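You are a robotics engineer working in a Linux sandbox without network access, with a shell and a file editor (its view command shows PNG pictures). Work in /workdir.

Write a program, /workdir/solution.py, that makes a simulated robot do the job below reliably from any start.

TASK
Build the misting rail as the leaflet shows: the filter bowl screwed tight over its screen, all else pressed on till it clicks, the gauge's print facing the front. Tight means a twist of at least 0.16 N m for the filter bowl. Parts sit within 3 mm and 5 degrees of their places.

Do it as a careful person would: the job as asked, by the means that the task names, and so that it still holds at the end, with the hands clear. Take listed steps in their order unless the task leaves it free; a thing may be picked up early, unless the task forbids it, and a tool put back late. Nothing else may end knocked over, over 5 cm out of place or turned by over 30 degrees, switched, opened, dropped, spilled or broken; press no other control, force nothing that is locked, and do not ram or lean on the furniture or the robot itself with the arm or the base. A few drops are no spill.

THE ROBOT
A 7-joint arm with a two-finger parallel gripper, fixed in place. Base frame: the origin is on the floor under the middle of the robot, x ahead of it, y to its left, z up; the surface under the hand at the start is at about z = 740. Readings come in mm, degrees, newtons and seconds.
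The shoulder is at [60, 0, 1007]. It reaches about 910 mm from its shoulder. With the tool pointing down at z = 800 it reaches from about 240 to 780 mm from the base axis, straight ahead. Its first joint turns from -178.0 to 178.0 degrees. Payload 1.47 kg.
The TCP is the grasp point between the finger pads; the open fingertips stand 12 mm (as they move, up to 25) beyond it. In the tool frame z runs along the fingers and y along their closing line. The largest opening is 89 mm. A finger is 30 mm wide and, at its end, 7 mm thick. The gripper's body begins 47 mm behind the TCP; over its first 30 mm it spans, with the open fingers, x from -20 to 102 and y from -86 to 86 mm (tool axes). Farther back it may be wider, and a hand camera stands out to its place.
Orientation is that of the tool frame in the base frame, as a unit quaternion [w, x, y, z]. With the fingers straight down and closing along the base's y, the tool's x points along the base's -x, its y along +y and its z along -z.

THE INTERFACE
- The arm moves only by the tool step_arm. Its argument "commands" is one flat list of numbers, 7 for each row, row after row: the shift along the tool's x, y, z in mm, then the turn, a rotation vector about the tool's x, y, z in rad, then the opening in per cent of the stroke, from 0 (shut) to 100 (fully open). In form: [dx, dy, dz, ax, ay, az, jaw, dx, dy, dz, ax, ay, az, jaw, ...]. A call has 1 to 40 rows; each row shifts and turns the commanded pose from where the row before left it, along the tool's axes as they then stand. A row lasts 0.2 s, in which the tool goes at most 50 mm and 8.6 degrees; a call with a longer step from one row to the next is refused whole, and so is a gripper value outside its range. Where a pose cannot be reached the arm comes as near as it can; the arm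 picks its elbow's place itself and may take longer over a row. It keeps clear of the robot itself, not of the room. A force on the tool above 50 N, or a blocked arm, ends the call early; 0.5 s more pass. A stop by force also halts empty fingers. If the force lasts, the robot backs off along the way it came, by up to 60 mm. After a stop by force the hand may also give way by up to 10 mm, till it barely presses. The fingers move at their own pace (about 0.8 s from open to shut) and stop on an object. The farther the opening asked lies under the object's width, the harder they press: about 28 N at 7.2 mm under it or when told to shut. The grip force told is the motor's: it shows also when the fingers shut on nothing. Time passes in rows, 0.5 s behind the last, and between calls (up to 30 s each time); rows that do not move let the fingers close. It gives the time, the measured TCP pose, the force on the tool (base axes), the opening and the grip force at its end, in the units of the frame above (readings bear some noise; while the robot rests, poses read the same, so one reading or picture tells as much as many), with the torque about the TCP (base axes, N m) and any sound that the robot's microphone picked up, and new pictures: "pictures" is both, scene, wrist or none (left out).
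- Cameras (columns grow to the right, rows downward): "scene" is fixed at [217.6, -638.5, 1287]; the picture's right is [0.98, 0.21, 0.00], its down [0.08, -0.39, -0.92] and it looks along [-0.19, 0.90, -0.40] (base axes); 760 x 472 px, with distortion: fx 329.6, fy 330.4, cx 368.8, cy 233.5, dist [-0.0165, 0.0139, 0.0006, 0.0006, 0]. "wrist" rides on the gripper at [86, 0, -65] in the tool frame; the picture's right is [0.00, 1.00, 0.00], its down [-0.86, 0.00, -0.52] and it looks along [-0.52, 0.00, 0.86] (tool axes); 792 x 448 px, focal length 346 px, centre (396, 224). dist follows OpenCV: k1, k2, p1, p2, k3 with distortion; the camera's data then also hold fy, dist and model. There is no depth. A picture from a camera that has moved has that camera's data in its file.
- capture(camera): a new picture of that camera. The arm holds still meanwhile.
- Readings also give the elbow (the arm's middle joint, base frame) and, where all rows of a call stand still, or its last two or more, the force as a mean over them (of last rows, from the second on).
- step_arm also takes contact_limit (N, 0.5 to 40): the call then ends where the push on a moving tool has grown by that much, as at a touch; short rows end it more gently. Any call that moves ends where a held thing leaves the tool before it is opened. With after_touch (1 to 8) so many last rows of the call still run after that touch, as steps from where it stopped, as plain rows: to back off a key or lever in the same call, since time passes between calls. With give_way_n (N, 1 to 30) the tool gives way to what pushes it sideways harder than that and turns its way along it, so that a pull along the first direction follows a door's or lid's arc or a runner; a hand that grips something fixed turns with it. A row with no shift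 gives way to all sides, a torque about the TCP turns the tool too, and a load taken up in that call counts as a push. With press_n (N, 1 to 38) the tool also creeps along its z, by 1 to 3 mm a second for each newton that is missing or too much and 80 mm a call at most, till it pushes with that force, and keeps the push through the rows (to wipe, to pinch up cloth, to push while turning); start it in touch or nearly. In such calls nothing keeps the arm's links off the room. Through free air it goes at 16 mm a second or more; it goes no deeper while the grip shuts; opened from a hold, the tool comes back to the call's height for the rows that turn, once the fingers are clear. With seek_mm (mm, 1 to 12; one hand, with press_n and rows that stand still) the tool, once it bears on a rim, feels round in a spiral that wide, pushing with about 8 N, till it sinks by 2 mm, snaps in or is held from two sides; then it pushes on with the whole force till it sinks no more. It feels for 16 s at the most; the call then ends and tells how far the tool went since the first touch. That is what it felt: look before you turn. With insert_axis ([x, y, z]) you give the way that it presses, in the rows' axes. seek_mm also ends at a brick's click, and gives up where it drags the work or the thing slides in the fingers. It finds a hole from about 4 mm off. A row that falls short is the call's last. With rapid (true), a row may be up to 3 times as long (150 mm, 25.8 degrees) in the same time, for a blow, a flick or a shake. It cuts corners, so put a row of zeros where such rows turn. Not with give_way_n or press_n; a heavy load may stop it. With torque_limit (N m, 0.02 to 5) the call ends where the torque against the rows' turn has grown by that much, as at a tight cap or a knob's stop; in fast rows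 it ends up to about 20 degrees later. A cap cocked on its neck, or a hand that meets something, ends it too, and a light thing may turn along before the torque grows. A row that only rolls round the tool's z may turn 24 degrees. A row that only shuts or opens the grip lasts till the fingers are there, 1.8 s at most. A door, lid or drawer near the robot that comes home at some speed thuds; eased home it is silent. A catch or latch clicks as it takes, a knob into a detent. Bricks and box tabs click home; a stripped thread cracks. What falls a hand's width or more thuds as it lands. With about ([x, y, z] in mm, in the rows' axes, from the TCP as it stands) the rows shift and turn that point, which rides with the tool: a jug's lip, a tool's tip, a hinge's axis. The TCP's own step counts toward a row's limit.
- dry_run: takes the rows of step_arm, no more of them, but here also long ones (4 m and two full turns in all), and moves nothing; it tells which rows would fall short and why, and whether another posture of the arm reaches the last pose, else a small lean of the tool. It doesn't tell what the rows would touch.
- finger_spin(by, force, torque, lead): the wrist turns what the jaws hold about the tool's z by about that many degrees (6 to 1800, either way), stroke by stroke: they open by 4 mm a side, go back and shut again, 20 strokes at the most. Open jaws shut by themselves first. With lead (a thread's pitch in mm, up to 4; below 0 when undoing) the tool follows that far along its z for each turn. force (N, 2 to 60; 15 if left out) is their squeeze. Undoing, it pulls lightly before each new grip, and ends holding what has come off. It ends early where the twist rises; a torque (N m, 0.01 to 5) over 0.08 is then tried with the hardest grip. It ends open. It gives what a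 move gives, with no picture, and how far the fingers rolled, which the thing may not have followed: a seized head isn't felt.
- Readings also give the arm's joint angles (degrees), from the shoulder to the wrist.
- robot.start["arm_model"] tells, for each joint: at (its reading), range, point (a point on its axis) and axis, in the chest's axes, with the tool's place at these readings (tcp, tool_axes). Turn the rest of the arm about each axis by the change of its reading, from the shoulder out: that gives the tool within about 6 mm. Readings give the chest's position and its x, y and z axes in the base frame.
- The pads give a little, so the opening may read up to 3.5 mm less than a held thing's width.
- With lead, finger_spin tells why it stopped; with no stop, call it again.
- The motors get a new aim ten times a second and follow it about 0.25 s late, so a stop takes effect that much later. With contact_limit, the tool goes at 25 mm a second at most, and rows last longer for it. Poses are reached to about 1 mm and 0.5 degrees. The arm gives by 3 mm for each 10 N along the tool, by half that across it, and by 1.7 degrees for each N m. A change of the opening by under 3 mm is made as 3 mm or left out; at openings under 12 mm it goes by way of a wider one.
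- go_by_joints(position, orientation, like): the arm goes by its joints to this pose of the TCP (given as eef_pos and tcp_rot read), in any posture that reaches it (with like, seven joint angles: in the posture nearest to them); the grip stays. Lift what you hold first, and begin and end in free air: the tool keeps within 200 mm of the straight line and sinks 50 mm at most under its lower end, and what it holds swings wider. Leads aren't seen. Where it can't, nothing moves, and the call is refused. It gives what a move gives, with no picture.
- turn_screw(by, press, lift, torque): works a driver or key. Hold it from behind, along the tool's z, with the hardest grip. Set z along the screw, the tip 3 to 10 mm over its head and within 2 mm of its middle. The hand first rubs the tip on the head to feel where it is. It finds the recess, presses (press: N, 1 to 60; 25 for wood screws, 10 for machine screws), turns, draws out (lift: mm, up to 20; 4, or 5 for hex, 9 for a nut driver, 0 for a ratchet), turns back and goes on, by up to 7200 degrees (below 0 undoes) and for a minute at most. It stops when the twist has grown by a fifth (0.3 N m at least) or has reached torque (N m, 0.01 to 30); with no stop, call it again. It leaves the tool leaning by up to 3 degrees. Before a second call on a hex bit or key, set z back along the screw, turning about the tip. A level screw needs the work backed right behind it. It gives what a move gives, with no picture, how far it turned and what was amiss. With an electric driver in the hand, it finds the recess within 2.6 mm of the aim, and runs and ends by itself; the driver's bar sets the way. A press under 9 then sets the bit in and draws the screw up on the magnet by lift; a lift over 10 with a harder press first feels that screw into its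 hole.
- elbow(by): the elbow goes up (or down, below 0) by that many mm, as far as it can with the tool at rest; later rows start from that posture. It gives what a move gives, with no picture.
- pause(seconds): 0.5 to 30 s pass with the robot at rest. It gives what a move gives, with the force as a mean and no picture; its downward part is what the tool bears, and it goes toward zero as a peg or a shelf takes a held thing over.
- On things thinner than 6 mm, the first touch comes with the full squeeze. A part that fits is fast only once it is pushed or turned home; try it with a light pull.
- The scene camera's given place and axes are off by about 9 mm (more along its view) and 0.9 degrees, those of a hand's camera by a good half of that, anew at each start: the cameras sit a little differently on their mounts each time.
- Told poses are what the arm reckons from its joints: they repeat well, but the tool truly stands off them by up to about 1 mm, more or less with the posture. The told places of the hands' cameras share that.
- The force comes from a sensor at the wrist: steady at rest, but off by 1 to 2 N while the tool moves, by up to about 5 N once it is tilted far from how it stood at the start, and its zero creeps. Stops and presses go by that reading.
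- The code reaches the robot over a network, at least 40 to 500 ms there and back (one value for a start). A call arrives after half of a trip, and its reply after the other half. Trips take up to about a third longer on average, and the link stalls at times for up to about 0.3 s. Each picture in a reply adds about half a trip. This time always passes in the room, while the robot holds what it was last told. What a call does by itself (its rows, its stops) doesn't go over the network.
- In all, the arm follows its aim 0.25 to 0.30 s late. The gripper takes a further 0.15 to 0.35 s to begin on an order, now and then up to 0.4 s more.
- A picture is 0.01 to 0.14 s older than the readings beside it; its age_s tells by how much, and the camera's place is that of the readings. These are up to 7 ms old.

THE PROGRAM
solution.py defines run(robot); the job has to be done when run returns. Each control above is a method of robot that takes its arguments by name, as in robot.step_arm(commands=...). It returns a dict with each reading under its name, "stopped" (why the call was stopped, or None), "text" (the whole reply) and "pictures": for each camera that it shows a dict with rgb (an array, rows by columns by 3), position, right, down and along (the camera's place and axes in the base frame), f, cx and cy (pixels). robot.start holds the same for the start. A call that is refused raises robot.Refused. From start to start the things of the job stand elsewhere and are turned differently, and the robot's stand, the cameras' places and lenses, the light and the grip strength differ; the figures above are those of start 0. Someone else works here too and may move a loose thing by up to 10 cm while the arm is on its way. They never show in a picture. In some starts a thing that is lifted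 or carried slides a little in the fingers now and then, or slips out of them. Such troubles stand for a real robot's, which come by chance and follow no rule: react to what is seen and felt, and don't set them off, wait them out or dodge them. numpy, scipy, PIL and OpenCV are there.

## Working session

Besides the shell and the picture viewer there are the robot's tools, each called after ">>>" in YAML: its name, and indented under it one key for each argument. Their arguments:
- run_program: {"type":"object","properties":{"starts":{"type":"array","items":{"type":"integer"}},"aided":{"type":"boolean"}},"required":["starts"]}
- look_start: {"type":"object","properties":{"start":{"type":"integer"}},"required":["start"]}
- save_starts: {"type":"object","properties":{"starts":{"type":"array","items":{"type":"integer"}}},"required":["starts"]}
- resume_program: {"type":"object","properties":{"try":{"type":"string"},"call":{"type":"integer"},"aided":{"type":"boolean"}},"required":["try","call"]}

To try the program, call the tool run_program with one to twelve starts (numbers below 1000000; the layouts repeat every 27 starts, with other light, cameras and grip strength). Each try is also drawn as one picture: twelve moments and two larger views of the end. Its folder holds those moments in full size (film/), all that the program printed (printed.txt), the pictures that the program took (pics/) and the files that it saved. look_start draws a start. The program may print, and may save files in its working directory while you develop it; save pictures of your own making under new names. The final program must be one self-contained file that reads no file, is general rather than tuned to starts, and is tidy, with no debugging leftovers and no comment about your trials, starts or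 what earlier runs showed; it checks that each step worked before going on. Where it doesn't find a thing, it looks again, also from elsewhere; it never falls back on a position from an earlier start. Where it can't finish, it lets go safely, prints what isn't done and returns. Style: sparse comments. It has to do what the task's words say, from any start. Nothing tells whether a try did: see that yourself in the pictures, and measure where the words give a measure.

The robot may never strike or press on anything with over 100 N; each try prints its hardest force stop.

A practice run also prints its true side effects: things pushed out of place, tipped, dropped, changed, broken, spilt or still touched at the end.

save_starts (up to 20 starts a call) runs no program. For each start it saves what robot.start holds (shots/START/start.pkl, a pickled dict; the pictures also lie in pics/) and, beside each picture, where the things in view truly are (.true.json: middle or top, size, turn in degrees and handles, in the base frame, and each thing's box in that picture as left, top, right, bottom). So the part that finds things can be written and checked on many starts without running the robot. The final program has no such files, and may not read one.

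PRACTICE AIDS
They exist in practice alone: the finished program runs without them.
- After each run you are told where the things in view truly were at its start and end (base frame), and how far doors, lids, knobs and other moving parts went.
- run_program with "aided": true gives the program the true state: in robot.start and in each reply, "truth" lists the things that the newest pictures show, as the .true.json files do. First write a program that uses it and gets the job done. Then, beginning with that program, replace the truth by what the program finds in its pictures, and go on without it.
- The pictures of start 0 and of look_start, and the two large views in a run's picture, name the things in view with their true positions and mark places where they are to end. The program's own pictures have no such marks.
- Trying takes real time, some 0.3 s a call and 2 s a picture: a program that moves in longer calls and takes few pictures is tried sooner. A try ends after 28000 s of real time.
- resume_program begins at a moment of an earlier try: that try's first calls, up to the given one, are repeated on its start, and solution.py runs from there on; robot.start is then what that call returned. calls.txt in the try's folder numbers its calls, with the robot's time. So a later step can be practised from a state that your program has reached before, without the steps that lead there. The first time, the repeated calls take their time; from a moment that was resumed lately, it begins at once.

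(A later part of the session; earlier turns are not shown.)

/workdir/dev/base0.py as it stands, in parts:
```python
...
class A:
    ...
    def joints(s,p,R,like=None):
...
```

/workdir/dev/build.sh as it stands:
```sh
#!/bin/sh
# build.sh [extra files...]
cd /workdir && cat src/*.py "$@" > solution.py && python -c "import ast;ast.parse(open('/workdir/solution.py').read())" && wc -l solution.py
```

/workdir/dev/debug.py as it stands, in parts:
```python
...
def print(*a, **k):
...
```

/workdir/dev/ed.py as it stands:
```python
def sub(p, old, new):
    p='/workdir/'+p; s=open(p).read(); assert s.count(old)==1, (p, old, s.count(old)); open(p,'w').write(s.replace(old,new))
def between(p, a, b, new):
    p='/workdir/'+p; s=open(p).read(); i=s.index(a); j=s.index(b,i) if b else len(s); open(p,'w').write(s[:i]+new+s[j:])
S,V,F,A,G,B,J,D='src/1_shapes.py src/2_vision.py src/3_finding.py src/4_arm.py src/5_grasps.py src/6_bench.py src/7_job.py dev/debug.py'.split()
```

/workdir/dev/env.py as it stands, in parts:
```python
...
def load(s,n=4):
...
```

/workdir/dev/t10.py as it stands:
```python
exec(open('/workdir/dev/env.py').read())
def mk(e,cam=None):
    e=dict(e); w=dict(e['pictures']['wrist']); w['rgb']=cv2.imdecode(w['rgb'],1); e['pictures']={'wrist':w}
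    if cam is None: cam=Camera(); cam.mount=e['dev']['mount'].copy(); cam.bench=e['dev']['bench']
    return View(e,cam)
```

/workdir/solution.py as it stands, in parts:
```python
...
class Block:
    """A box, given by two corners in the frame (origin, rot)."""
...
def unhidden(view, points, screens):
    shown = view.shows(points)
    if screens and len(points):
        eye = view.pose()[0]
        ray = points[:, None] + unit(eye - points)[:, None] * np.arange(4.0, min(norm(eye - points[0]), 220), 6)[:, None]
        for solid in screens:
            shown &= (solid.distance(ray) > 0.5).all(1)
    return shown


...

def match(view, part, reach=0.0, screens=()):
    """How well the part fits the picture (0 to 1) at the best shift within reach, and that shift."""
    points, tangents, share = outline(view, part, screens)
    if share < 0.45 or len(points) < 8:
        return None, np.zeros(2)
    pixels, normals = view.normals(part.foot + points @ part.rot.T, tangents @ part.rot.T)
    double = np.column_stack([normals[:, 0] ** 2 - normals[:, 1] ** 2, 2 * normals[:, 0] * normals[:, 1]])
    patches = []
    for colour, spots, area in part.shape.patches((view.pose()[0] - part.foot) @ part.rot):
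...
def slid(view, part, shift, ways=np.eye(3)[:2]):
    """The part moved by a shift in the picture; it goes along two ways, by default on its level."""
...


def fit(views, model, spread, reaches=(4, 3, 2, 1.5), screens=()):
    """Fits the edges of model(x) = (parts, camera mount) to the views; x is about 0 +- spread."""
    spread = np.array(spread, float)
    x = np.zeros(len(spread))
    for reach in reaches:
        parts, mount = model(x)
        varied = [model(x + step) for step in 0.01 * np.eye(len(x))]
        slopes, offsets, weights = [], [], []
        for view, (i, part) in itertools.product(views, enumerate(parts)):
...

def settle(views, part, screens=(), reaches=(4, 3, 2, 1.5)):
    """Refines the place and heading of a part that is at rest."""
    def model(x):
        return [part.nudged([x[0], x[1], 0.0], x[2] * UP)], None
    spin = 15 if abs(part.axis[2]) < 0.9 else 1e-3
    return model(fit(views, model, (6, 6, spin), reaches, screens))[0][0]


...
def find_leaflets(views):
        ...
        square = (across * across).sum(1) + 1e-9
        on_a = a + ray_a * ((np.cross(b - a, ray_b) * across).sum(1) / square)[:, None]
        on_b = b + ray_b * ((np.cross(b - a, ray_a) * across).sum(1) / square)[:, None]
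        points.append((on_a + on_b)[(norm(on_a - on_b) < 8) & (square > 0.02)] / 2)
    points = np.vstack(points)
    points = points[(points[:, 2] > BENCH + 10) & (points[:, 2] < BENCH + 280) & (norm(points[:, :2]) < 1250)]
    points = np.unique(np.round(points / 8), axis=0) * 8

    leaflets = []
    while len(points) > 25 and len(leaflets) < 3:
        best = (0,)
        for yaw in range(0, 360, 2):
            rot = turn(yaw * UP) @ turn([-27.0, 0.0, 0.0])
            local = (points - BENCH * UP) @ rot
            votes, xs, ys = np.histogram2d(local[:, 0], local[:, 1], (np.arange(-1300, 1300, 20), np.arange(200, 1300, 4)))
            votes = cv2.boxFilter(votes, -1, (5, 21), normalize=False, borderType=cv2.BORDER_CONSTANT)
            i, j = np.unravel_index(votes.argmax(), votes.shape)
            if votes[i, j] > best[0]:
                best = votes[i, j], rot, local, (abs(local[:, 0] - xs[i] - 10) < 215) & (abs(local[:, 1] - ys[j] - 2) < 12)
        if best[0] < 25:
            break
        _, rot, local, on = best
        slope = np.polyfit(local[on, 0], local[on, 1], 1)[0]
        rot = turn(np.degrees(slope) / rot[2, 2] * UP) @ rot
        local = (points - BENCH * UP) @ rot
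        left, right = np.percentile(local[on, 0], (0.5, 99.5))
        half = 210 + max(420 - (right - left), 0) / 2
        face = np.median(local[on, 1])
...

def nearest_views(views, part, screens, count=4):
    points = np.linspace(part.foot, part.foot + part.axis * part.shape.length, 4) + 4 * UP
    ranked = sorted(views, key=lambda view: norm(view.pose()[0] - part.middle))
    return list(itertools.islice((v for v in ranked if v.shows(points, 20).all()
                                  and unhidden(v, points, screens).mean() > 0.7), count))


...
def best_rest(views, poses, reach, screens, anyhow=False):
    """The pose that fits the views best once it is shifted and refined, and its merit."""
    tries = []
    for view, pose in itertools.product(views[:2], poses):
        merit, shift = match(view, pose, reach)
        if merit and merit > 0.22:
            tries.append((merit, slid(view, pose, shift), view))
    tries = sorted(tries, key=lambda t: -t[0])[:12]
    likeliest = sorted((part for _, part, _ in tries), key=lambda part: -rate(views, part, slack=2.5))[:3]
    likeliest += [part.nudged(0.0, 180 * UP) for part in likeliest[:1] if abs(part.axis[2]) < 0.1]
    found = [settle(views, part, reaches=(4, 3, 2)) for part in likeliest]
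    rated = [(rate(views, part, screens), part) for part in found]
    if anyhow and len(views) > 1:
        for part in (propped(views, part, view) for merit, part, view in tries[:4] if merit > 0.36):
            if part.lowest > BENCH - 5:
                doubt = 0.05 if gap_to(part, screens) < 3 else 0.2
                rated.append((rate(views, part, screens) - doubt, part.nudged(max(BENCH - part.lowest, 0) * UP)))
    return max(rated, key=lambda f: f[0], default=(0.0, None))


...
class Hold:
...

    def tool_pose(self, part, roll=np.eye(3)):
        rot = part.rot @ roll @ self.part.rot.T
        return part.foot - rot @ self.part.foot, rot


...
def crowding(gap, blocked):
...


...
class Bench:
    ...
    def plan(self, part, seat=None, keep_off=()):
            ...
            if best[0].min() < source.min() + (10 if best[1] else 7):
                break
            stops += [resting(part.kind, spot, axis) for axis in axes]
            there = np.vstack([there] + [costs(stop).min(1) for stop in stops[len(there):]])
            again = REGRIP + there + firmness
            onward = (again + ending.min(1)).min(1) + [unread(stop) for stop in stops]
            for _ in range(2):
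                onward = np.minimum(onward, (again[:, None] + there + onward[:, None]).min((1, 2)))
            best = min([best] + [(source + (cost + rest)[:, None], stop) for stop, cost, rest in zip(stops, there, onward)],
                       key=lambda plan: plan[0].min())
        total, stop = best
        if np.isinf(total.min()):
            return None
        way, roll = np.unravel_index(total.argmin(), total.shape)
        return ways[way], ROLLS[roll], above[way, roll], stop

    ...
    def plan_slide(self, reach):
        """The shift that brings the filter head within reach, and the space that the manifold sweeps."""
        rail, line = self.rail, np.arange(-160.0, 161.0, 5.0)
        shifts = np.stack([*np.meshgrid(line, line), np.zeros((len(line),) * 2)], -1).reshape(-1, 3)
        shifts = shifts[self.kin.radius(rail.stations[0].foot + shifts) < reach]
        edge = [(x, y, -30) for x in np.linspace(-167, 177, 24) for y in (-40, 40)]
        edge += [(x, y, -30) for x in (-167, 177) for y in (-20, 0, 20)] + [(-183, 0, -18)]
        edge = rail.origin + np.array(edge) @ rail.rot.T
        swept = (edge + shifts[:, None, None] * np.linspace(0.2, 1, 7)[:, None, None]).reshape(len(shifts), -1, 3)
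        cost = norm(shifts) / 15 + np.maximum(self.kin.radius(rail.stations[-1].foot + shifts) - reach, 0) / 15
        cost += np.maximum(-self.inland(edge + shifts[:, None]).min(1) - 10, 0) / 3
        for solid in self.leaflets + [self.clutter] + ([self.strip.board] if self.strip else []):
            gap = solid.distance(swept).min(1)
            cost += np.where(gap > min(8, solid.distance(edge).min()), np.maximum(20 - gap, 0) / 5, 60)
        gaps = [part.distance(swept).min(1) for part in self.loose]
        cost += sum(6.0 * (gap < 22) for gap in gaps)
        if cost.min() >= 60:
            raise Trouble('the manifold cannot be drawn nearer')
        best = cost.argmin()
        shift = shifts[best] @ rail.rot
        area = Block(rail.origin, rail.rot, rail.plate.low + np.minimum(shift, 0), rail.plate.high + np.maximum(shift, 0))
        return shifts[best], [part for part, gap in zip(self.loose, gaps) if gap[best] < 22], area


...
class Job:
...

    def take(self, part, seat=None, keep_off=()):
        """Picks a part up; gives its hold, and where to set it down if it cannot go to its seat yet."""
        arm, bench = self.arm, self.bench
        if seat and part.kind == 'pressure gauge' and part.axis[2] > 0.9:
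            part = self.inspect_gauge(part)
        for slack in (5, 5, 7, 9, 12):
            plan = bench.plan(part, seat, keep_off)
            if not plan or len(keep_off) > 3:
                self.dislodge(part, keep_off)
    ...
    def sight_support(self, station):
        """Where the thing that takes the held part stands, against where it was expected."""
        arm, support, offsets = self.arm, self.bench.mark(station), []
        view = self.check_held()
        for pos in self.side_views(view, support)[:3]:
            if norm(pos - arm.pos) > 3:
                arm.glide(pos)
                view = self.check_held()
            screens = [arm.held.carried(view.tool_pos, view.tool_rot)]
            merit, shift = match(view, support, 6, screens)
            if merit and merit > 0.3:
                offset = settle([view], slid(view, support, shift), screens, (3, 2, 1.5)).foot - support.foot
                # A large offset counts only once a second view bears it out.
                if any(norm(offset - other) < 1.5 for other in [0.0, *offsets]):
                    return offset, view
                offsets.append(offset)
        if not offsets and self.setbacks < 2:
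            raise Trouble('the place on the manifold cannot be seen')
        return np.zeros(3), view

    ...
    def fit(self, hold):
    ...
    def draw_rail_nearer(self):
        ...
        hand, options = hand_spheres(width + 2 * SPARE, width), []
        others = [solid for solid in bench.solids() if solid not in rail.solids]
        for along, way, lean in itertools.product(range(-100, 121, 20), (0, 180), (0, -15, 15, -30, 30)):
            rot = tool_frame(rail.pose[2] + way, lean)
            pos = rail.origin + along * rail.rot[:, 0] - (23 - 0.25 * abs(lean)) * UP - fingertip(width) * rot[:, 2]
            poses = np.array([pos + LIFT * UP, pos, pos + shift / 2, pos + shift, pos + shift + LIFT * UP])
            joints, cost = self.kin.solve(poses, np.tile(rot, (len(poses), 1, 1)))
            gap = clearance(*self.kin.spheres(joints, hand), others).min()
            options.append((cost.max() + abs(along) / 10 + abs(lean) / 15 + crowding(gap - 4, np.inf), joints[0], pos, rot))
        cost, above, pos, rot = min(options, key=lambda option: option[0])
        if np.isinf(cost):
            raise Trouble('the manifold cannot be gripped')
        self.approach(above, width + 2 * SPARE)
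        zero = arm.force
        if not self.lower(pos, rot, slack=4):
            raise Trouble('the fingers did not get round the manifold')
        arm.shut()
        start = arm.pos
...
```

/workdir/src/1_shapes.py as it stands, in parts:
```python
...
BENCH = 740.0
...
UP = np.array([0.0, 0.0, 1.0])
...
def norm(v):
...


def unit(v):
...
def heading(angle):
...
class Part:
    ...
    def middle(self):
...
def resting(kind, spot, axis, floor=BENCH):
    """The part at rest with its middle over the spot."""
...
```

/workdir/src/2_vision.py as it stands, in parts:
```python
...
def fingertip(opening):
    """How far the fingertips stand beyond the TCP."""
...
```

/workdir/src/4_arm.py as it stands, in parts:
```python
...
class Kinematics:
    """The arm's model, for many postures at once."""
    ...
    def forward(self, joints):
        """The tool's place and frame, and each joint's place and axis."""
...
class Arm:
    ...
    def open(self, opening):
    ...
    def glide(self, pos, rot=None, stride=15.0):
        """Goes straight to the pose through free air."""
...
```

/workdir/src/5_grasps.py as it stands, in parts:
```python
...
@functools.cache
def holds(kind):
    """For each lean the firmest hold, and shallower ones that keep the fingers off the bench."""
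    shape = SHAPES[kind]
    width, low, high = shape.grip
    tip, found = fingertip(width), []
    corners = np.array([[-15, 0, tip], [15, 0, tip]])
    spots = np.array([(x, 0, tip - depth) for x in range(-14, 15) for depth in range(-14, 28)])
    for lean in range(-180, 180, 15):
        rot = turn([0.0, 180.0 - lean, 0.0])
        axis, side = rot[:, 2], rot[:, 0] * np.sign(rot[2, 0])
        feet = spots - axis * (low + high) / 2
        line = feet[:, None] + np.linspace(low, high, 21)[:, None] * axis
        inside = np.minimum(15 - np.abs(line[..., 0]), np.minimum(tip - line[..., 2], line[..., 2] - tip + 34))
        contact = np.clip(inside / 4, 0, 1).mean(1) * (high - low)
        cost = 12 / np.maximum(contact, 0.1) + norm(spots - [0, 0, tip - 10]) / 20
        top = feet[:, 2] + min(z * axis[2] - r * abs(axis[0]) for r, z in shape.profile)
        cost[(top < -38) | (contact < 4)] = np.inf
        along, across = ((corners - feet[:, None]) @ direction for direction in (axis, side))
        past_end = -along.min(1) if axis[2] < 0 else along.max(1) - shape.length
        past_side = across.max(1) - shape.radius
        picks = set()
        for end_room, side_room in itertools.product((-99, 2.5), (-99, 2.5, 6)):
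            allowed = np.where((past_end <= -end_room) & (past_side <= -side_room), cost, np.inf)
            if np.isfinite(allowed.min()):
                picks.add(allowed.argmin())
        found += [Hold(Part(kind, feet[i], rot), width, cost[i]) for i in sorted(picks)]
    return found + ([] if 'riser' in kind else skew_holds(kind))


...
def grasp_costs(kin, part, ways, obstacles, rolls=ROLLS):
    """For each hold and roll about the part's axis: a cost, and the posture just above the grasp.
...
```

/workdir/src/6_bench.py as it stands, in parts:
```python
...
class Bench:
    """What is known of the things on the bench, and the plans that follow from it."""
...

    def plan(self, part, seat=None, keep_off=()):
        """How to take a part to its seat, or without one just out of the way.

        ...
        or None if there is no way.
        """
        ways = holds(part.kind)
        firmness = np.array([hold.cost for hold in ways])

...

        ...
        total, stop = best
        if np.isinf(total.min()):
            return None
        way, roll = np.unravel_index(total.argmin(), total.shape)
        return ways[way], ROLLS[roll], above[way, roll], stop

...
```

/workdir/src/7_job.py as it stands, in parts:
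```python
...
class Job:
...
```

View /workdir/runs/050_start229/film.png

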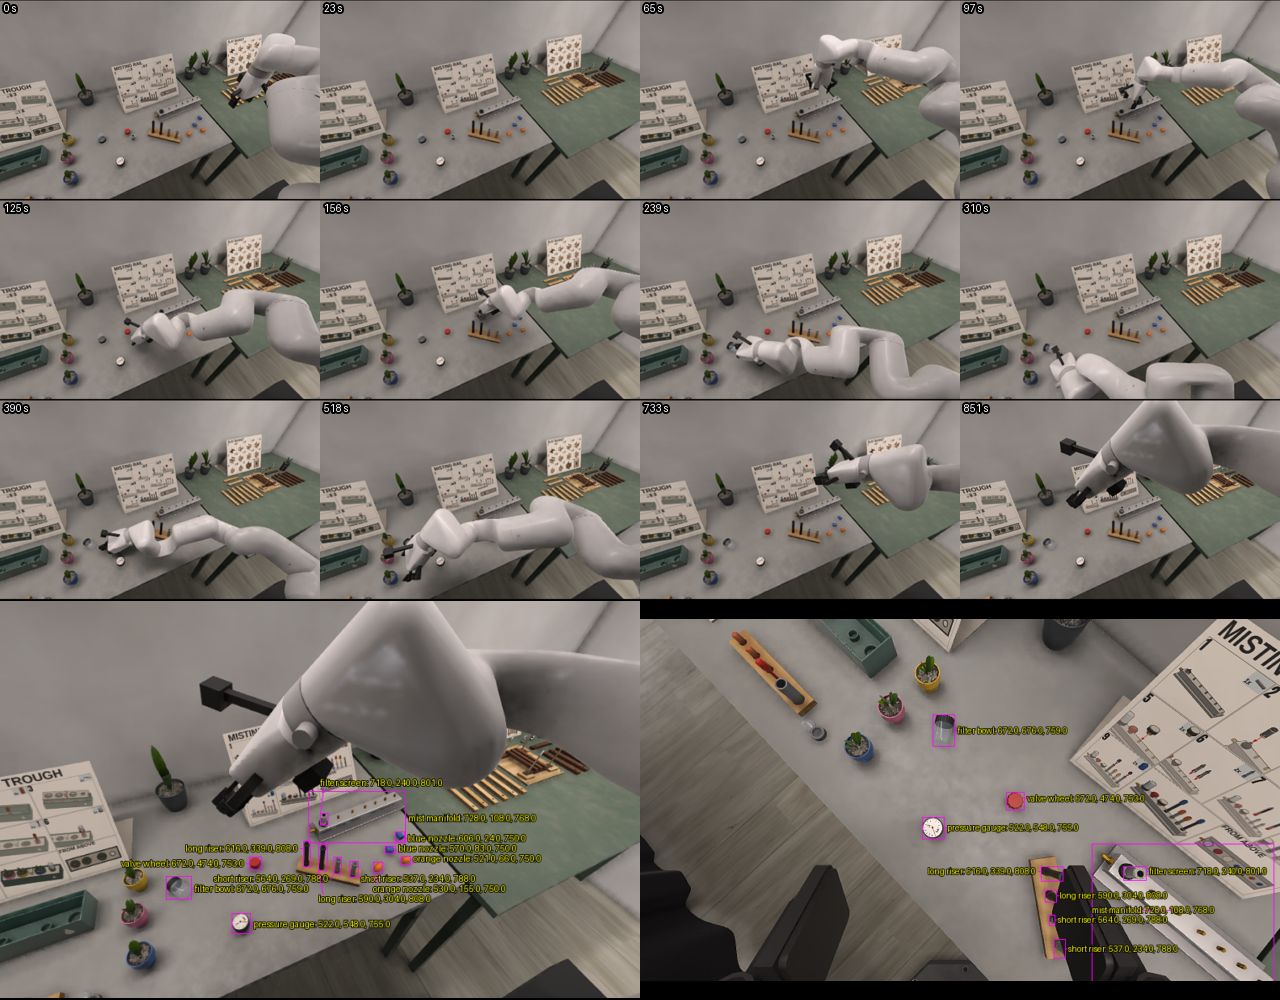

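```bash
cd /workdir && cat > /tmp/a.py <<'EOF'
exec(open('/workdir/dev/t10.py').read())
st=pickle.load(open(sorted(glob.glob('/workdir/shots/*/start.pkl'))[0],'rb')); kin=Kinematics(st)
print(kin.limits, kin.shoulder)
J=np.tile([0.,60,0,0,0,0,0],(40,1)); J[:,3]=np.linspace(-10,68,40)
p,r,pts,ax=kin.forward(J)
for j,w,t in zip(J[:,3],norm(pts[:,5]-kin.shoulder),norm(p-pts[:,5])): print(round(j),round(w,1),round(t,1),end=' | ')
print()
for kind in ('filter bowl','filter screen','valve wheel','pressure gauge','blue nozzle','long riser'):
  for ax,name in ((UP,'up'),(heading(0.),'out'),(heading(180.),'in'),(heading(90.),'across'),(heading(45.),'diag')):
    best=0
    for R in np.arange(800,960,5.):
        part=resting(kind,kin.shoulder*[1,1,0]+R*heading(0.)+BENCH*UP,ax)
        c=grasp_costs(kin,part,holds(kind),[])[0]
        if np.isfinite(c.min()): best=R; h=holds(kind)[c.min(1).argmin()]
        elif best: break
    print(kind,name,best,round(h.lean),h.skew,h.part.middle.round(0),len(holds(kind)))
EOF
python3 /tmp/a.py
```

```text
[[-175.  175.]
 [-116.  118.]
 [-175.  175.]
 [  -3.  181.]
 [-175.  175.]
 [ -95.  178.]
 [-175.  175.]] [  60.1    0.1 1007. ]
-10 622.4 258.3 | -8 625.5 258.3 | -6 628.4 258.3 | -4 631.1 258.3 | -2 633.6 258.3 | 0 636.0 258.3 | 2 638.1 258.3 | 4 640.0 258.3 | 6 641.8 258.3 | 8 643.4 258.3 | 10 644.7 258.3 | 12 645.9 258.3 | 14 646.9 258.3 | 16 647.6 258.3 | 18 648.2 258.3 | 20 648.6 258.3 | 22 648.8 258.3 | 24 648.8 258.3 | 26 648.6 258.3 | 28 648.2 258.3 | 30 647.6 258.3 | 32 646.8 258.3 | 34 645.8 258.3 | 36 644.6 258.3 | 38 643.2 258.3 | 40 641.7 258.3 | 42 639.9 258.3 | 44 637.9 258.3 | 46 635.8 258.3 | 48 633.4 258.3 | 50 630.9 258.3 | 52 628.2 258.3 | 54 625.2 258.3 | 56 622.1 258.3 | 58 618.8 258.3 | 60 615.4 258.3 | 62 611.7 258.3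 | 64 607.8 258.3 | 66 603.8 258.3 | 68 599.6 258.3 | 
filter bowl up 885.0 60 False [ 3.  0. 16.] 170
filter bowl out 885.0 150 False [ 0.  0. 17.] 170
filter bowl in 880.0 -30 False [-2.  0. 13.] 170
filter bowl across 880.0 -60 True [-3.  0. 17.] 170
filter bowl diag 875.0 150 True [-8.  0. 12.] 170
filter screen up 890.0 60 False [ 1.  0. 25.] 214
filter screen out 885.0 150 False [-8.  0. 23.] 214
filter screen in 885.0 -30 False [-8.  0. 23.] 214
filter screen across 880.0 -60 True [-8.  0. 21.] 214
filter screen diag 880.0 150 True [-11.   0.  18.] 214
valve wheel up 885.0 60 False [-5.  0. 24.] 212
valve wheel out 875.0 150 False [-7.  0. 11.] 212
valve wheel in 890.0 -30 False [-4.  0. 23.] 212
valve wheel across 880.0 -60 True [-3.  0. 18.] 212
valve wheel diag 875.0 150 True [-8.  0. 12.] 212
pressure gauge up 880.0 60 False [-4.  0. 19.] 191
pressure gauge out 885.0 150 False [-2.  0. 19.] 191
pressure gauge in 885.0 -30 False [ 3.  0. 19.] 191
pressure gauge across 885.0 -60 True [-3.  0. 17.] 191
pressure gauge diag 875.0 150 True [-8.  0. 12.] 191
blue nozzle up 880.0 60 False [-7.  0. 18.] 213
blue nozzle out 890.0 150 False [-6.  0. 26.] 213
blue nozzle in 875.0 -30 False [-13.   0.  13.] 213
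blue nozzle across 880.0 -45 True [-10.   0.  19.] 213
blue nozzle diag 880.0 150 True [-11.   0.  17.] 213
long riser up 905.0 60 False [-24.   0.  41.] 40
long riser out 0 60 False [-24.   0.  41.] 40
long riser in 920.0 -30 False [ 8.  0. 54.] 40
long riser across 0 -30 False [ 8.  0. 54.] 40
long riser diag 0 -30 False [ 8.  0. 54.] 40
```

```bash
cd /workdir && cat > /tmp/e.py <<'EOF'
exec(open('/workdir/dev/ed.py').read())
sub(G,'''def holds(kind):
    """For each lean the firmest hold, and shallower ones that keep the fingers off the bench."""
''','''def holds(kind, far=False):
    """For each lean the firmest hold, and shallower ones that keep the fingers off the bench.

    far adds holds at the very fingertips, for a part at the edge of the arm's reach.
    """
''')
sub(G,'''        for end_room, side_room in itertools.product((-99, 2.5), (-99, 2.5, 6)):
            allowed = np.where((past_end <= -end_room) & (past_side <= -side_room), cost, np.inf)
            if np.isfinite(allowed.min()):
                picks.add(allowed.argmin())
''','''        for end_room, side_room, outward in itertools.product((-99, 2.5), (-99, 2.5, 6), (0, 0.12 * far, 0.25 * far)):
            allowed = np.where((past_end <= -end_room) & (past_side <= -side_room), cost, np.inf)
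            if np.isfinite(allowed.min()):
                picks.add(np.argmin(allowed - outward * spots[:, 2]))
''')
sub(G,"for depth in range(-14, 28)])","for depth in range(-20, 28)])")
sub(B,'''    def plan(self, part, seat=None, keep_off=()):''','''    def plan(self, part, seat=None, keep_off=(), far=False):''')
sub(B,'''        ways = holds(part.kind)
        firmness''','''        ways = holds(part.kind, far)
        firmness''')
sub(B,'''        if np.isinf(total.min()):
            return None
''','''        if np.isinf(total.min()):
            return None if far else self.plan(part, seat, keep_off, far=True)
''')
EOF
python3 /tmp/e.py; cat > /tmp/a.py <<'EOF'
exec(open('/workdir/dev/t10.py').read())
st=pickle.load(open(sorted(glob.glob('/workdir/shots/*/start.pkl'))[0],'rb')); kin=Kinematics(st)
for kind in ('filter bowl','filter screen','valve wheel','pressure gauge','blue nozzle','short riser','long riser'):
  for ax,name in ((UP,'up'),(heading(0.),'out'),(heading(180.),'in'),(heading(90.),'across'),(heading(45.),'diag'),(heading(165.),'in15')):
    res=[]
    for far in (False,True):
      best=0; H=holds(kind,far)
      for R in np.arange(930,700,-3.):
        part=resting(kind,kin.shoulder*[1,1,0]+R*heading(0.)+BENCH*UP,ax)
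        c=grasp_costs(kin,part,H,[])[0]
        if np.isfinite(c.min()): best=R; h=H[c.min(1).argmin()]; break
      res.append(best)
    print(kind,name,res,round(h.lean),h.skew,h.part.middle.round(0),round(h.cost,1),round(fingertip(h.width),1),len(H))
EOF
timeout 550 python3 /tmp/a.py
```

```text
filter bowl up [np.float64(885.0), np.float64(894.0)] 60 False [-8.  0. 28.] 2.0 23.8 222
filter bowl out [np.float64(885.0), np.float64(906.0)] 150 False [ 3.  0. 39.] 2.6 23.8 222
filter bowl in [np.float64(879.0), np.float64(903.0)] -30 False [ 1.  0. 35.] 2.6 23.8 222
filter bowl across [np.float64(882.0), np.float64(882.0)] -60 True [-3.  0. 17.] 5 21.8 222
filter bowl diag [np.float64(876.0), np.float64(876.0)] 150 True [-8.  0. 12.] 7 19.4 222
filter bowl in15 [np.float64(879.0), np.float64(903.0)] -30 False [ 1.  0. 35.] 2.6 23.8 222
filter screen up [np.float64(891.0), np.float64(891.0)] 60 False [-2.  0. 27.] 2.0 24.7 302
filter screen out [np.float64(885.0), np.float64(894.0)] 150 False [-3.  0. 32.] 2.6 24.7 302
filter screen in [np.float64(885.0), np.float64(894.0)] -30 False [-3.  0. 32.] 2.6 24.7 302
filter screen across [np.float64(882.0), np.float64(882.0)] -60 True [-8.  0. 21.] 5 24.1 302
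filter screen diag [np.float64(879.0), np.float64(879.0)] 150 True [-11.   0.  18.] 7 23.8 302
filter screen in15 [np.float64(885.0), np.float64(894.0)] -30 False [-3.  0. 32.] 2.6 24.7 302
valve wheel up [np.float64(888.0), np.float64(888.0)] 60 False [-5.  0. 24.] 2.3 24.2 317
valve wheel out [np.float64(876.0), np.float64(879.0)] 150 False [-5.  0. 14.] 1.8 24.2 317
valve wheel in [np.float64(888.0), np.float64(891.0)] -30 False [ 1.  0. 24.] 1.8 24.2 317
valve wheel across [np.float64(882.0), np.float64(882.0)] -60 True [-3.  0. 18.] 5 24.5 317
valve wheel diag [np.float64(876.0), np.float64(876.0)] 150 True [-8.  0. 12.] 7 23.5 317
valve wheel in15 [np.float64(888.0), np.float64(891.0)] -30 False [ 1.  0. 24.] 1.8 24.2 317
pressure gauge up [np.float64(882.0), np.float64(888.0)] 60 False [-5.  0. 23.] 1.4 23.6 272
pressure gauge out [np.float64(885.0), np.float64(885.0)] 150 False [-2.  0. 19.] 3.4 23.6 272
pressure gauge in [np.float64(888.0), np.float64(894.0)] -30 False [ 3.  0. 27.] 2.0 23.6 272
pressure gauge across [np.float64(885.0), np.float64(885.0)] -60 True [-3.  0. 17.] 5 24.4 272
pressure gauge diag [np.float64(876.0), np.float64(876.0)] 150 True [-8.  0. 12.] 7 22.5 272
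pressure gauge in15 [np.float64(885.0), np.float64(894.0)] -30 False [ 3.  0. 27.] 2.0 23.6 272
blue nozzle up [np.float64(882.0), np.float64(885.0)] 60 False [-6.  0. 21.] 1.9 24.7 315
blue nozzle out [np.float64(888.0), np.float64(891.0)] 150 False [-5.  0. 27.] 2.0 24.7 315
blue nozzle in [np.float64(873.0), np.float64(882.0)] -30 False [-9.  0. 20.] 2.0 24.7 315
blue nozzle across [np.float64(879.0), np.float64(879.0)] -45 True [-10.   0.  19.] 5 24.5 315
blue nozzle diag [np.float64(879.0), np.float64(879.0)] 150 True [-11.   0.  17.] 7 24.2 315
blue nozzle in15 [np.float64(879.0), np.float64(882.0)] -30 False [-9.  0. 20.] 2.0 24.7 315
short riser up [np.float64(900.0), np.float64(900.0)] 60 False [-7.  0. 31.] 3.2 24.6 139
short riser out [np.float64(864.0), np.float64(864.0)] 150 False [-19.   0.   6.] 3.5 24.6 139
short riser in [np.float64(900.0), np.float64(900.0)] -30 False [-1.  0. 38.] 3.5 24.6 139
short riser across [np.float64(717.0), np.float64(717.0)] 90 False [-15.   0.  20.] 2.2 24.6 139
short riser diag [np.float64(825.0), np.float64(828.0)] 150 False [-19.   0.   6.] 3.5 24.6 139
short riser in15 [np.float64(900.0), np.float64(900.0)] -30 False [-1.  0. 38.] 3.5 24.6 139
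long riser up [np.float64(909.0), np.float64(909.0)] 60 False [-24.   0.  41.] 3.2 24.6 91
long riser out [np.float64(795.0), np.float64(795.0)] 120 False [-42.   0.   2.] 3.2 24.6 91
long riser in [np.float64(921.0), np.float64(921.0)] -30 False [ 9.  0. 55.] 3.5 24.6 91
long riser across [np.float64(717.0), np.float64(717.0)] -105 False [44.  0. 11.] 2.5 24.6 91
long riser diag [np.float64(774.0), np.float64(774.0)] 120 False [-42.   0.   2.] 3.2 24.6 91
long riser in15 [np.float64(918.0), np.float64(918.0)] -30 False [ 9.  0. 55.] 3.5 24.6 91
```

```bash
cd /workdir && cat dev/y1.py; grep -n " 17[0-9]\.\| 16[5-9]\." runs/050_start229/calls.txt | head; head -3 runs/050_start229/calls.txt
```

```text
def run(robot):
    arm = Arm(robot); arm.jaw = 0.0
    np.set_printoptions(precision=1, suppress=True)
    print(arm.pos, arm.force)
    for i in range(4):
        arm.nudge(-1.5 * UP); print(arm.pos, arm.force)
    arm.bear(0.5, np.array([0, 1.9, 0.]) * 0 + [0.2, 1.9, 0.1]); arm.open(32); arm.glide(arm.pos + 45 * UP); arm.look()
80:80 166.2 s go_by_joints
81:81 168.1 s go_by_joints
82:82 170.0 s step_arm
83:83 171.4 s step_arm
84:84 174.5 s step_arm
85:85 175.7 s step_arm
86:86 177.6 s step_arm
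87:87 178.8 s step_arm
1 2.2 s go_by_joints
2 4.5 s go_by_joints
3 5.7 s step_arm
```

```bash
cd /workdir && cat > dev/y2.py <<'EOF'

_i2 = Job.__init__
def _i3(self, robot):
    _i2(self, robot); self.arm.glide(self.arm.pos + 120 * UP - 100 * unit(self.arm.pos * [1, 1, 0]))
Job.__init__ = _i3
_ad = Bench.candidates
def _ad2(self, *a, **k):
    self.done = max(self.done, 1); return _ad(self, *a, **k)
Bench.candidates = _ad2
_ns = Job.next_step
def _ns2(self):
    if self.bench.done >= 2: raise KeyboardInterrupt
    _ns(self)
Job.next_step = _ns2
EOF
dev/build.sh dev/debug.py dev/y2.py
```

```text
2292 solution.py
```

>>> resume_program:
  try: "050_start229"
  call: 83

```text
start 229: the program ran to its end; ended at 487 s after 124 calls; force stops 0; side effects: none; picture: runs/051_start229/film.png
truly, at the start (base frame, mm): mist manifold middle [728.0, 108.0, 768.0], turned -86.0 degrees; filter screen middle [625.0, 455.0, 757.0], turned -82.0 degrees; filter bowl middle [682.0, 614.0, 767.0], turned -89.0 degrees; valve wheel middle [672.0, 474.0, 753.0], turned 165.0 degrees; pressure gauge middle [522.0, 548.0, 755.0], turned 20.0 degrees; long riser middle [616.0, 339.0, 808.0], turned -127.0 degrees; blue nozzle middle [570.0, 83.0, 750.0], turned -112.0 degrees; short riser middle [537.0, 234.0, 788.0], turned -127.0 degrees; orange nozzle middle [530.0, 155.0, 750.0], turned 109.0 degrees; short riser middle [564.0, 269.0, 788.0], turned -127.0 degrees; orange nozzle middle [521.0, 66.0, 750.0], turned 92.0 degrees; long riser middle [590.0, 304.0, 808.0], turned -127.0 degrees; blue nozzle middle [606.0, 24.0, 750.0], turned 3.0 degrees; peg strip middle [577.0, 287.0, 753.0], turned -127.0 degrees; pale slat middle [673.0, -295.0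, 747.0], turned 1.0 degrees
truly, at the end (base frame, mm): mist manifold middle [728.0, 108.0, 768.0], turned -86.0 degrees; filter screen middle [718.0, 240.0, 801.0], turned -98.0 degrees; filter bowl middle [718.0, 240.0, 804.0], turned -123.0 degrees; valve wheel middle [672.0, 474.0, 753.0], turned 165.0 degrees; pressure gauge middle [613.0, 168.0, 755.0], turned -21.0 degrees; long riser middle [616.0, 339.0, 808.0], turned -127.0 degrees; blue nozzle middle [570.0, 83.0, 750.0], turned -112.0 degrees; short riser middle [537.0, 234.0, 788.0], turned -127.0 degrees; orange nozzle middle [530.0, 155.0, 750.0], turned 109.0 degrees; short riser middle [564.0, 269.0, 788.0], turned -127.0 degrees; orange nozzle middle [521.0, 66.0, 750.0], turned 92.0 degrees; long riser middle [590.0, 304.0, 808.0], turned -127.0 degrees; blue nozzle middle [606.0, 24.0, 750.0], turned 3.0 degrees; peg strip middle [577.0, 287.0, 753.0], turned -127.0 degrees; misting rail leaflet middle [929.0, 250.0, 873.0], turned -86.0 degrees
Traceback (most recent call last):
  File "solution.py", line 2275, in run
    try: _run(robot)
         ~~~~^^^^^^^
  File "solution.py", line 2150, in run
    job.build()
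    ~~~~~~~~~^^
  File "solution.py", line 2141, in build
    self.next_step()
    ~~~~~~~~~~~~~~^^
  File "solution.py", line 2290, in _ns2
    if self.bench.done >= 2: raise KeyboardInterrupt
                             ^^^^^^^^^^^^^^^^^^^^^^^
KeyboardInterrupt
```

```bash
cd /workdir && cut -c1-200 runs/051_start229/log.txt | head -60
```

```text
[248] adopt  -> None [] 
[272] survey () -> None rail [727.8 105.5 274.2] mount [ 3.1 -4.1 -6.7 -0.5  0.3 -0.2] lf 1 spots 855 missing [] 17s
[272] plan (filter bowl@[648.6 663.5 740. ] filter bowl@[717.8 240.2 777. ] ()) -> (hold(60,w38,c0.7) . . filter bowl@[612. 168. 740.])  
[272] plan (pressure gauge@[520.3 547.5 740. ] None (.)) -> (hold(15,w40,c0.8) . . pressure gauge@[612. 168. 740.])  
[283] sight  -> (0.75 pressure gauge@[520.6 548.  740. ]) #21 
[295]   shut 39.7
[303]   held #22 n1 m0.57 dmid(tool) [-0.   0.5 -0. ] tip 0.0
[311]   feel True left [0.1 0.4 8.1] F [0.4 0.1 0.2]
[311]   bear 0.5: moved [0. 0. 0.] F [0.1 0.1 0.7] 0s
[316] set_down  -> None pressure gauge@[612.3 168.2 740. ] 
[316] plan (filter bowl@[648.6 663.5 740. ] filter bowl@[717.8 240.2 777. ] ()) -> (hold(60,w38,c0.7) . . filter bowl@[528. 396. 740.])  
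[328] sight  -> (0.59 filter bowl@[649.7 664.7 740. ]) #23 
[339]   shut 37.2
[347]   held #24 n1 m0.58 dmid(tool) [0.1 0.1 0.1] tip -0.0
[355]   feel True left [ 0.  -0.5  9.6] F [0.2 0.1 0.3]
[355]   bear 0.5: moved [0. 0. 0.] F [-0.1 -0.   0.3] 0s
[361] set_down  -> None filter bowl@[528.3 395.7 740. ] 
[361] plan (filter bowl@[528.3 395.7 740. ] filter bowl@[717.8 240.2 777. ] ()) -> (hold(0,w38,c0.4) . . None)  
[366] sight  -> (0.61 filter bowl@[528.3 396.5 740. ]) #25 
[378]   shut 37.6
[385]   held #26 n1 m0.57 dmid(tool) [-0.2 -0.5 -0.3] tip 0.0
[389]   held #27 n1 m0.55 dmid(tool) [0.2 0.1 0.2] tip 0.0
[389] sight_support  -> ([-0.3  0.5  0. ] .)  
[399]   feel True left [ 0.2  0.5 11.3] F [0.7 0.1 0.2]
[400]   bear 5: moved [0. 0. 0.] F [-1.3 -0.4  4.1] 1s
[421]   spin {'force': 15, 'by': 400, 'torque': 0.22, 'lead': 2.0} z 820.5 -> 818.7 {'stopped': None, 'ft_force': [0.3, -0.4, 0.0], 'mean force': [0.24, -0.36, 0.02], 'moment': [0.05, 0.05, -0.01], 'g
[482]    ! None the twist at the wrist rose to the torque asked for
[482]   spin {'force': 15, 'by': 700, 'torque': 0.22, 'lead': 2.0} z 818.7 -> 815.1 {'stopped': 'the twist at the wrist rose to the torque asked for', 'ft_force': [0.2, -0.2, -0.3], 'mean force': [-0.
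[487] screw_tight  -> True 815.0 
>>> Traceback (most recent call last):
  File "solution.py", line 2275, in run
    try: _run(robot)
         ~~~~^^^^^^^
  File "solution.py", line 2150, in run
    job.build()
    ~~~~~~~~~^^
  File "solution.py", line 2141, in build
    self.next_step()
    ~~~~~~~~~~~~~~^^
  File "solution.py", line 2290, in _ns2
    if self.bench.done >= 2: raise KeyboardInterrupt
                             ^^^^^^^^^^^^^^^^^^^^^^^
KeyboardInterrupt

[487] END done 2 cpu 23
```

```bash
cd /workdir && dev/build.sh && awk 'length>120 {print FILENAME": "FNR": "length}' src/*.py; cat > /tmp/unused.py <<'EOF'
import ast,re,collections
src=open('/workdir/solution.py').read(); t=ast.parse(src)
names=collections.Counter()
for n in ast.walk(t):
    if isinstance(n,ast.Name) and isinstance(n.ctx,ast.Load): names[n.id]+=1
    if isinstance(n,ast.Attribute) and isinstance(n.ctx,ast.Load): names[n.attr]+=1
for n in ast.walk(t):
    if isinstance(n,(ast.FunctionDef,ast.ClassDef)) and not names[n.name] and not n.name.startswith('__'): print('unused def',n.name)
    if isinstance(n,ast.Attribute) and isinstance(n.ctx,ast.Store) and not names[n.attr]: print('unused attr',n.attr)
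    if isinstance(n,(ast.Import,ast.ImportFrom)):
        for a in n.names:
            if not names[a.asname or a.name]: print('unused import',a.name)
    if isinstance(n,ast.FunctionDef):
        st={x.id for x in ast.walk(n) if isinstance(x,ast.Name) and isinstance(x.ctx,ast.Store)}|{a.arg for a in n.args.args}
        ld={x.id for x in ast.walk(n) if isinstance(x,ast.Name) and isinstance(x.ctx,ast.Load)}
        u=st-ld-{'_','self'}
        if u: print('unused local',n.name,u)
for n in t.body:
    if isinstance(n,ast.Assign):
        for x in ast.walk(n.targets[0]):
            if isinstance(x,ast.Name) and not names[x.id]: print('unused const',x.id)
# default args never overridden
calls=collections.defaultdict(list)
for n in ast.walk(t):
    if isinstance(n,ast.Call): calls[getattr(n.func,'id',getattr(n.func,'attr',None))].append(n)
for c in ast.walk(t):
    if isinstance(c,ast.FunctionDef) and c.args.defaults and not c.name.startswith('__'):
        args=[a.arg for a in c.args.args if a.arg!='self']
        for a in args[-len(c.args.defaults):]:
            i=args.index(a)
            used=[len(k.args)>i or any(w.arg in (a,None) for w in k.keywords) or any(isinstance(x,ast.Starred) for x in k.args) for k in calls[c.name]]
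            if not any(used): print('never given',c.name,a)
            elif all(used): print('always given',c.name,a)
EOF
python3 /tmp/unused.py; grep -n "#" solution.py | cut -c1-150; grep -n "'brass'\|'glass'" solution.py | wc -l
```

```text
2153 solution.py
src/2_vision.py: 178: 121
src/3_finding.py: 95: 123
src/3_finding.py: 99: 123
src/6_bench.py: 171: 124
src/6_bench.py: 231: 122
src/7_job.py: 489: 124
unused def run
always given match reach
always given settle reaches
never given nearest_views count
always given find_parts unusual
always given find_parts spots
always given tool_pose roll
always given plan seat
always given plan keep_off
always given take seat
19:# Along the manifold: the filter head, then the six spigots.
152:# bulk: cylinders (radius, from, to) that enclose it; grip: the width and the stretch to hold.
302:# Colours as log brightness, log red/green and log blue/green against the bench: mean, spread.
413:            # Edge strength from 0 to 1, as a vector at twice the edge normal's angle.
427:        # The rest go by the tone against that of the wider surroundings.
508:    # Every side of the part has to find its edges.
512:    # A nozzle's ends look much alike but for its brass tip.
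582:# How steeply a part's axis rises when it has tipped over onto two of its rims.
704:    # Till the camera's mounting is known, each picture may be off by some pixels.
949:# How far the first joint may turn towards the mast behind the arm.
1349:# The leaflet's steps: the part, its station, and its height over the manifold.
1354:# What it costs a plan to move another part out of the way, and to set a part down for a new grip.
1583:# Where to feel for a pin: across the fingers' closing line, and along it.
1595:    # Looking
1725:            seen = seen.nudged(0.0, 180 * UP)  # Its two ends are alike.
1736:    # Handling
1901:    # Fitting
1923:                # A large offset counts only once a second view bears it out.
1960:                # It does not lift off, so it has taken hold.
1963:            # Where the part went plainly deeper than here, it was on the pin.
2007:        # A thread that binds at once is crossed.
6
```

```bash
cd /workdir && cat > /tmp/e.py <<'EOF'
exec(open('/workdir/dev/ed.py').read())
sub(V,'''        ray = points[:, None] + unit(eye - points)[:, None] * np.arange(4.0, min(norm(eye - points[0]), 220), 6)[:, None]
''','''        steps = np.arange(4.0, min(norm(eye - points[0]), 220), 6)
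        ray = points[:, None] + unit(eye - points)[:, None] * steps[:, None]
''')
sub(V,"def match(view, part, reach=0.0, screens=()):","def match(view, part, reach, screens=()):")
sub(V,"def settle(views, part, screens=(), reaches=(4, 3, 2, 1.5)):","def settle(views, part, reaches, screens=()):")
sub(V,"def fit(views, model, spread, reaches=(4, 3, 2, 1.5), screens=()):","def fit(views, model, spread, reaches, screens=()):")
sub(F,"settle(views, part, reaches=(4, 3, 2))","settle(views, part, (4, 3, 2))")
sub(J,"settle([view], slid(view, support, shift), screens, (3, 2, 1.5))","settle([view], slid(view, support, shift), (3, 2, 1.5), screens)")
sub(F,'''            votes, xs, ys = np.histogram2d(local[:, 0], local[:, 1], (np.arange(-1300, 1300, 20), np.arange(200, 1300, 4)))
''','''            votes = np.histogram2d(local[:, 0], local[:, 1], (xs, ys))[0]
''')
sub(F,'''                best = votes[i, j], rot, local, (abs(local[:, 0] - xs[i] - 10) < 215) & (abs(local[:, 1] - ys[j] - 2) < 12)
''','''                on = (abs(local[:, 0] - xs[i] - 10) < 215) & (abs(local[:, 1] - ys[j] - 2) < 12)
                best = votes[i, j], rot, local, on
''')
sub(F,'''    leaflets = []
    while''','''    leaflets, xs, ys = [], np.arange(-1300, 1300, 20), np.arange(200, 1300, 4)
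    while''')
sub(F,"def nearest_views(views, part, screens, count=4):","def nearest_views(views, part, screens):")
sub(F,"unhidden(v, points, screens).mean() > 0.7), count))","unhidden(v, points, screens).mean() > 0.7), 4))")
sub(B,'''            best = min([best] + [(source + (cost + rest)[:, None], stop) for stop, cost, rest in zip(stops, there, onward)],
                       key=lambda plan: plan[0].min())
''','''            plans = [(source + (cost + rest)[:, None], stop) for stop, cost, rest in zip(stops, there, onward)]
            best = min([best] + plans, key=lambda plan: plan[0].min())
''')
sub(B,'''        shift = shifts[best] @ rail.rot
        area = Block(rail.origin, rail.rot, rail.plate.low + np.minimum(shift, 0), rail.plate.high + np.maximum(shift, 0))
''','''        shift, plate = shifts[best] @ rail.rot, rail.plate
        area = Block(rail.origin, rail.rot, plate.low + np.minimum(shift, 0), plate.high + np.maximum(shift, 0))
''')
sub(J,'''            options.append((cost.max() + abs(along) / 10 + abs(lean) / 15 + crowding(gap - 4, np.inf), joints[0], pos, rot))
''','''            cost = cost.max() + abs(along) / 10 + abs(lean) / 15 + crowding(gap - 4, np.inf)
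            options.append((cost, joints[0], pos, rot))
''')
sub(G,"    def tool_pose(self, part, roll=np.eye(3)):","    def tool_pose(self, part, roll):")
sub(B,"    def plan(self, part, seat=None, keep_off=(), far=False):","    def plan(self, part, seat, keep_off, far=False):")
sub(J,"    def take(self, part, seat=None, keep_off=()):","    def take(self, part, seat, keep_off=()):")
EOF
python3 /tmp/e.py; dev/build.sh; awk 'length>120 {print FILENAME": "FNR": "length}' src/*.py; python3 /tmp/unused.py; grep -n "tool_pose(\|fit(views\|settle(" solution.py; dev/build.sh dev/debug.py
```

```text
2156 solution.py
unused def run
always given find_parts unusual
always given find_parts spots
543:def fit(views, model, spread, reaches, screens=()):
575:def settle(views, part, reaches, screens=()):
580:    return model(fit(views, model, (6, 6, spin), reaches, screens))[0][0]
750:    x = fit(views, model, spread, (3, 2, 1.5))
790:    return model(fit(views, model, (5, 5, 5, 10, 10, 10), (5, 4, 3, 2)))[0][0]
803:    found = [settle(views, part, (4, 3, 2)) for part in likeliest]
932:        return moved(fit(views, lambda x: ([moved(x)], None), spread, (2.5, 2, 1.5)))
1245:    def tool_pose(self, part, roll):
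1321:    poses = [hold.tool_pose(part, rolls) for hold in ways]
1486:        rots = np.array([hold.tool_pose(part, ROLLS)[1] for hold in ways])
1533:        return cost.min(), postures[0][way, roll], ways[way].tool_pose(points[0], rolls[roll])
1785:        if not self.lower(*hold.tool_pose(part, roll), slack=3.5):
1924:                offset = settle([view], slid(view, support, shift), (3, 2, 1.5), screens).foot - support.foot
2281 solution.py
```

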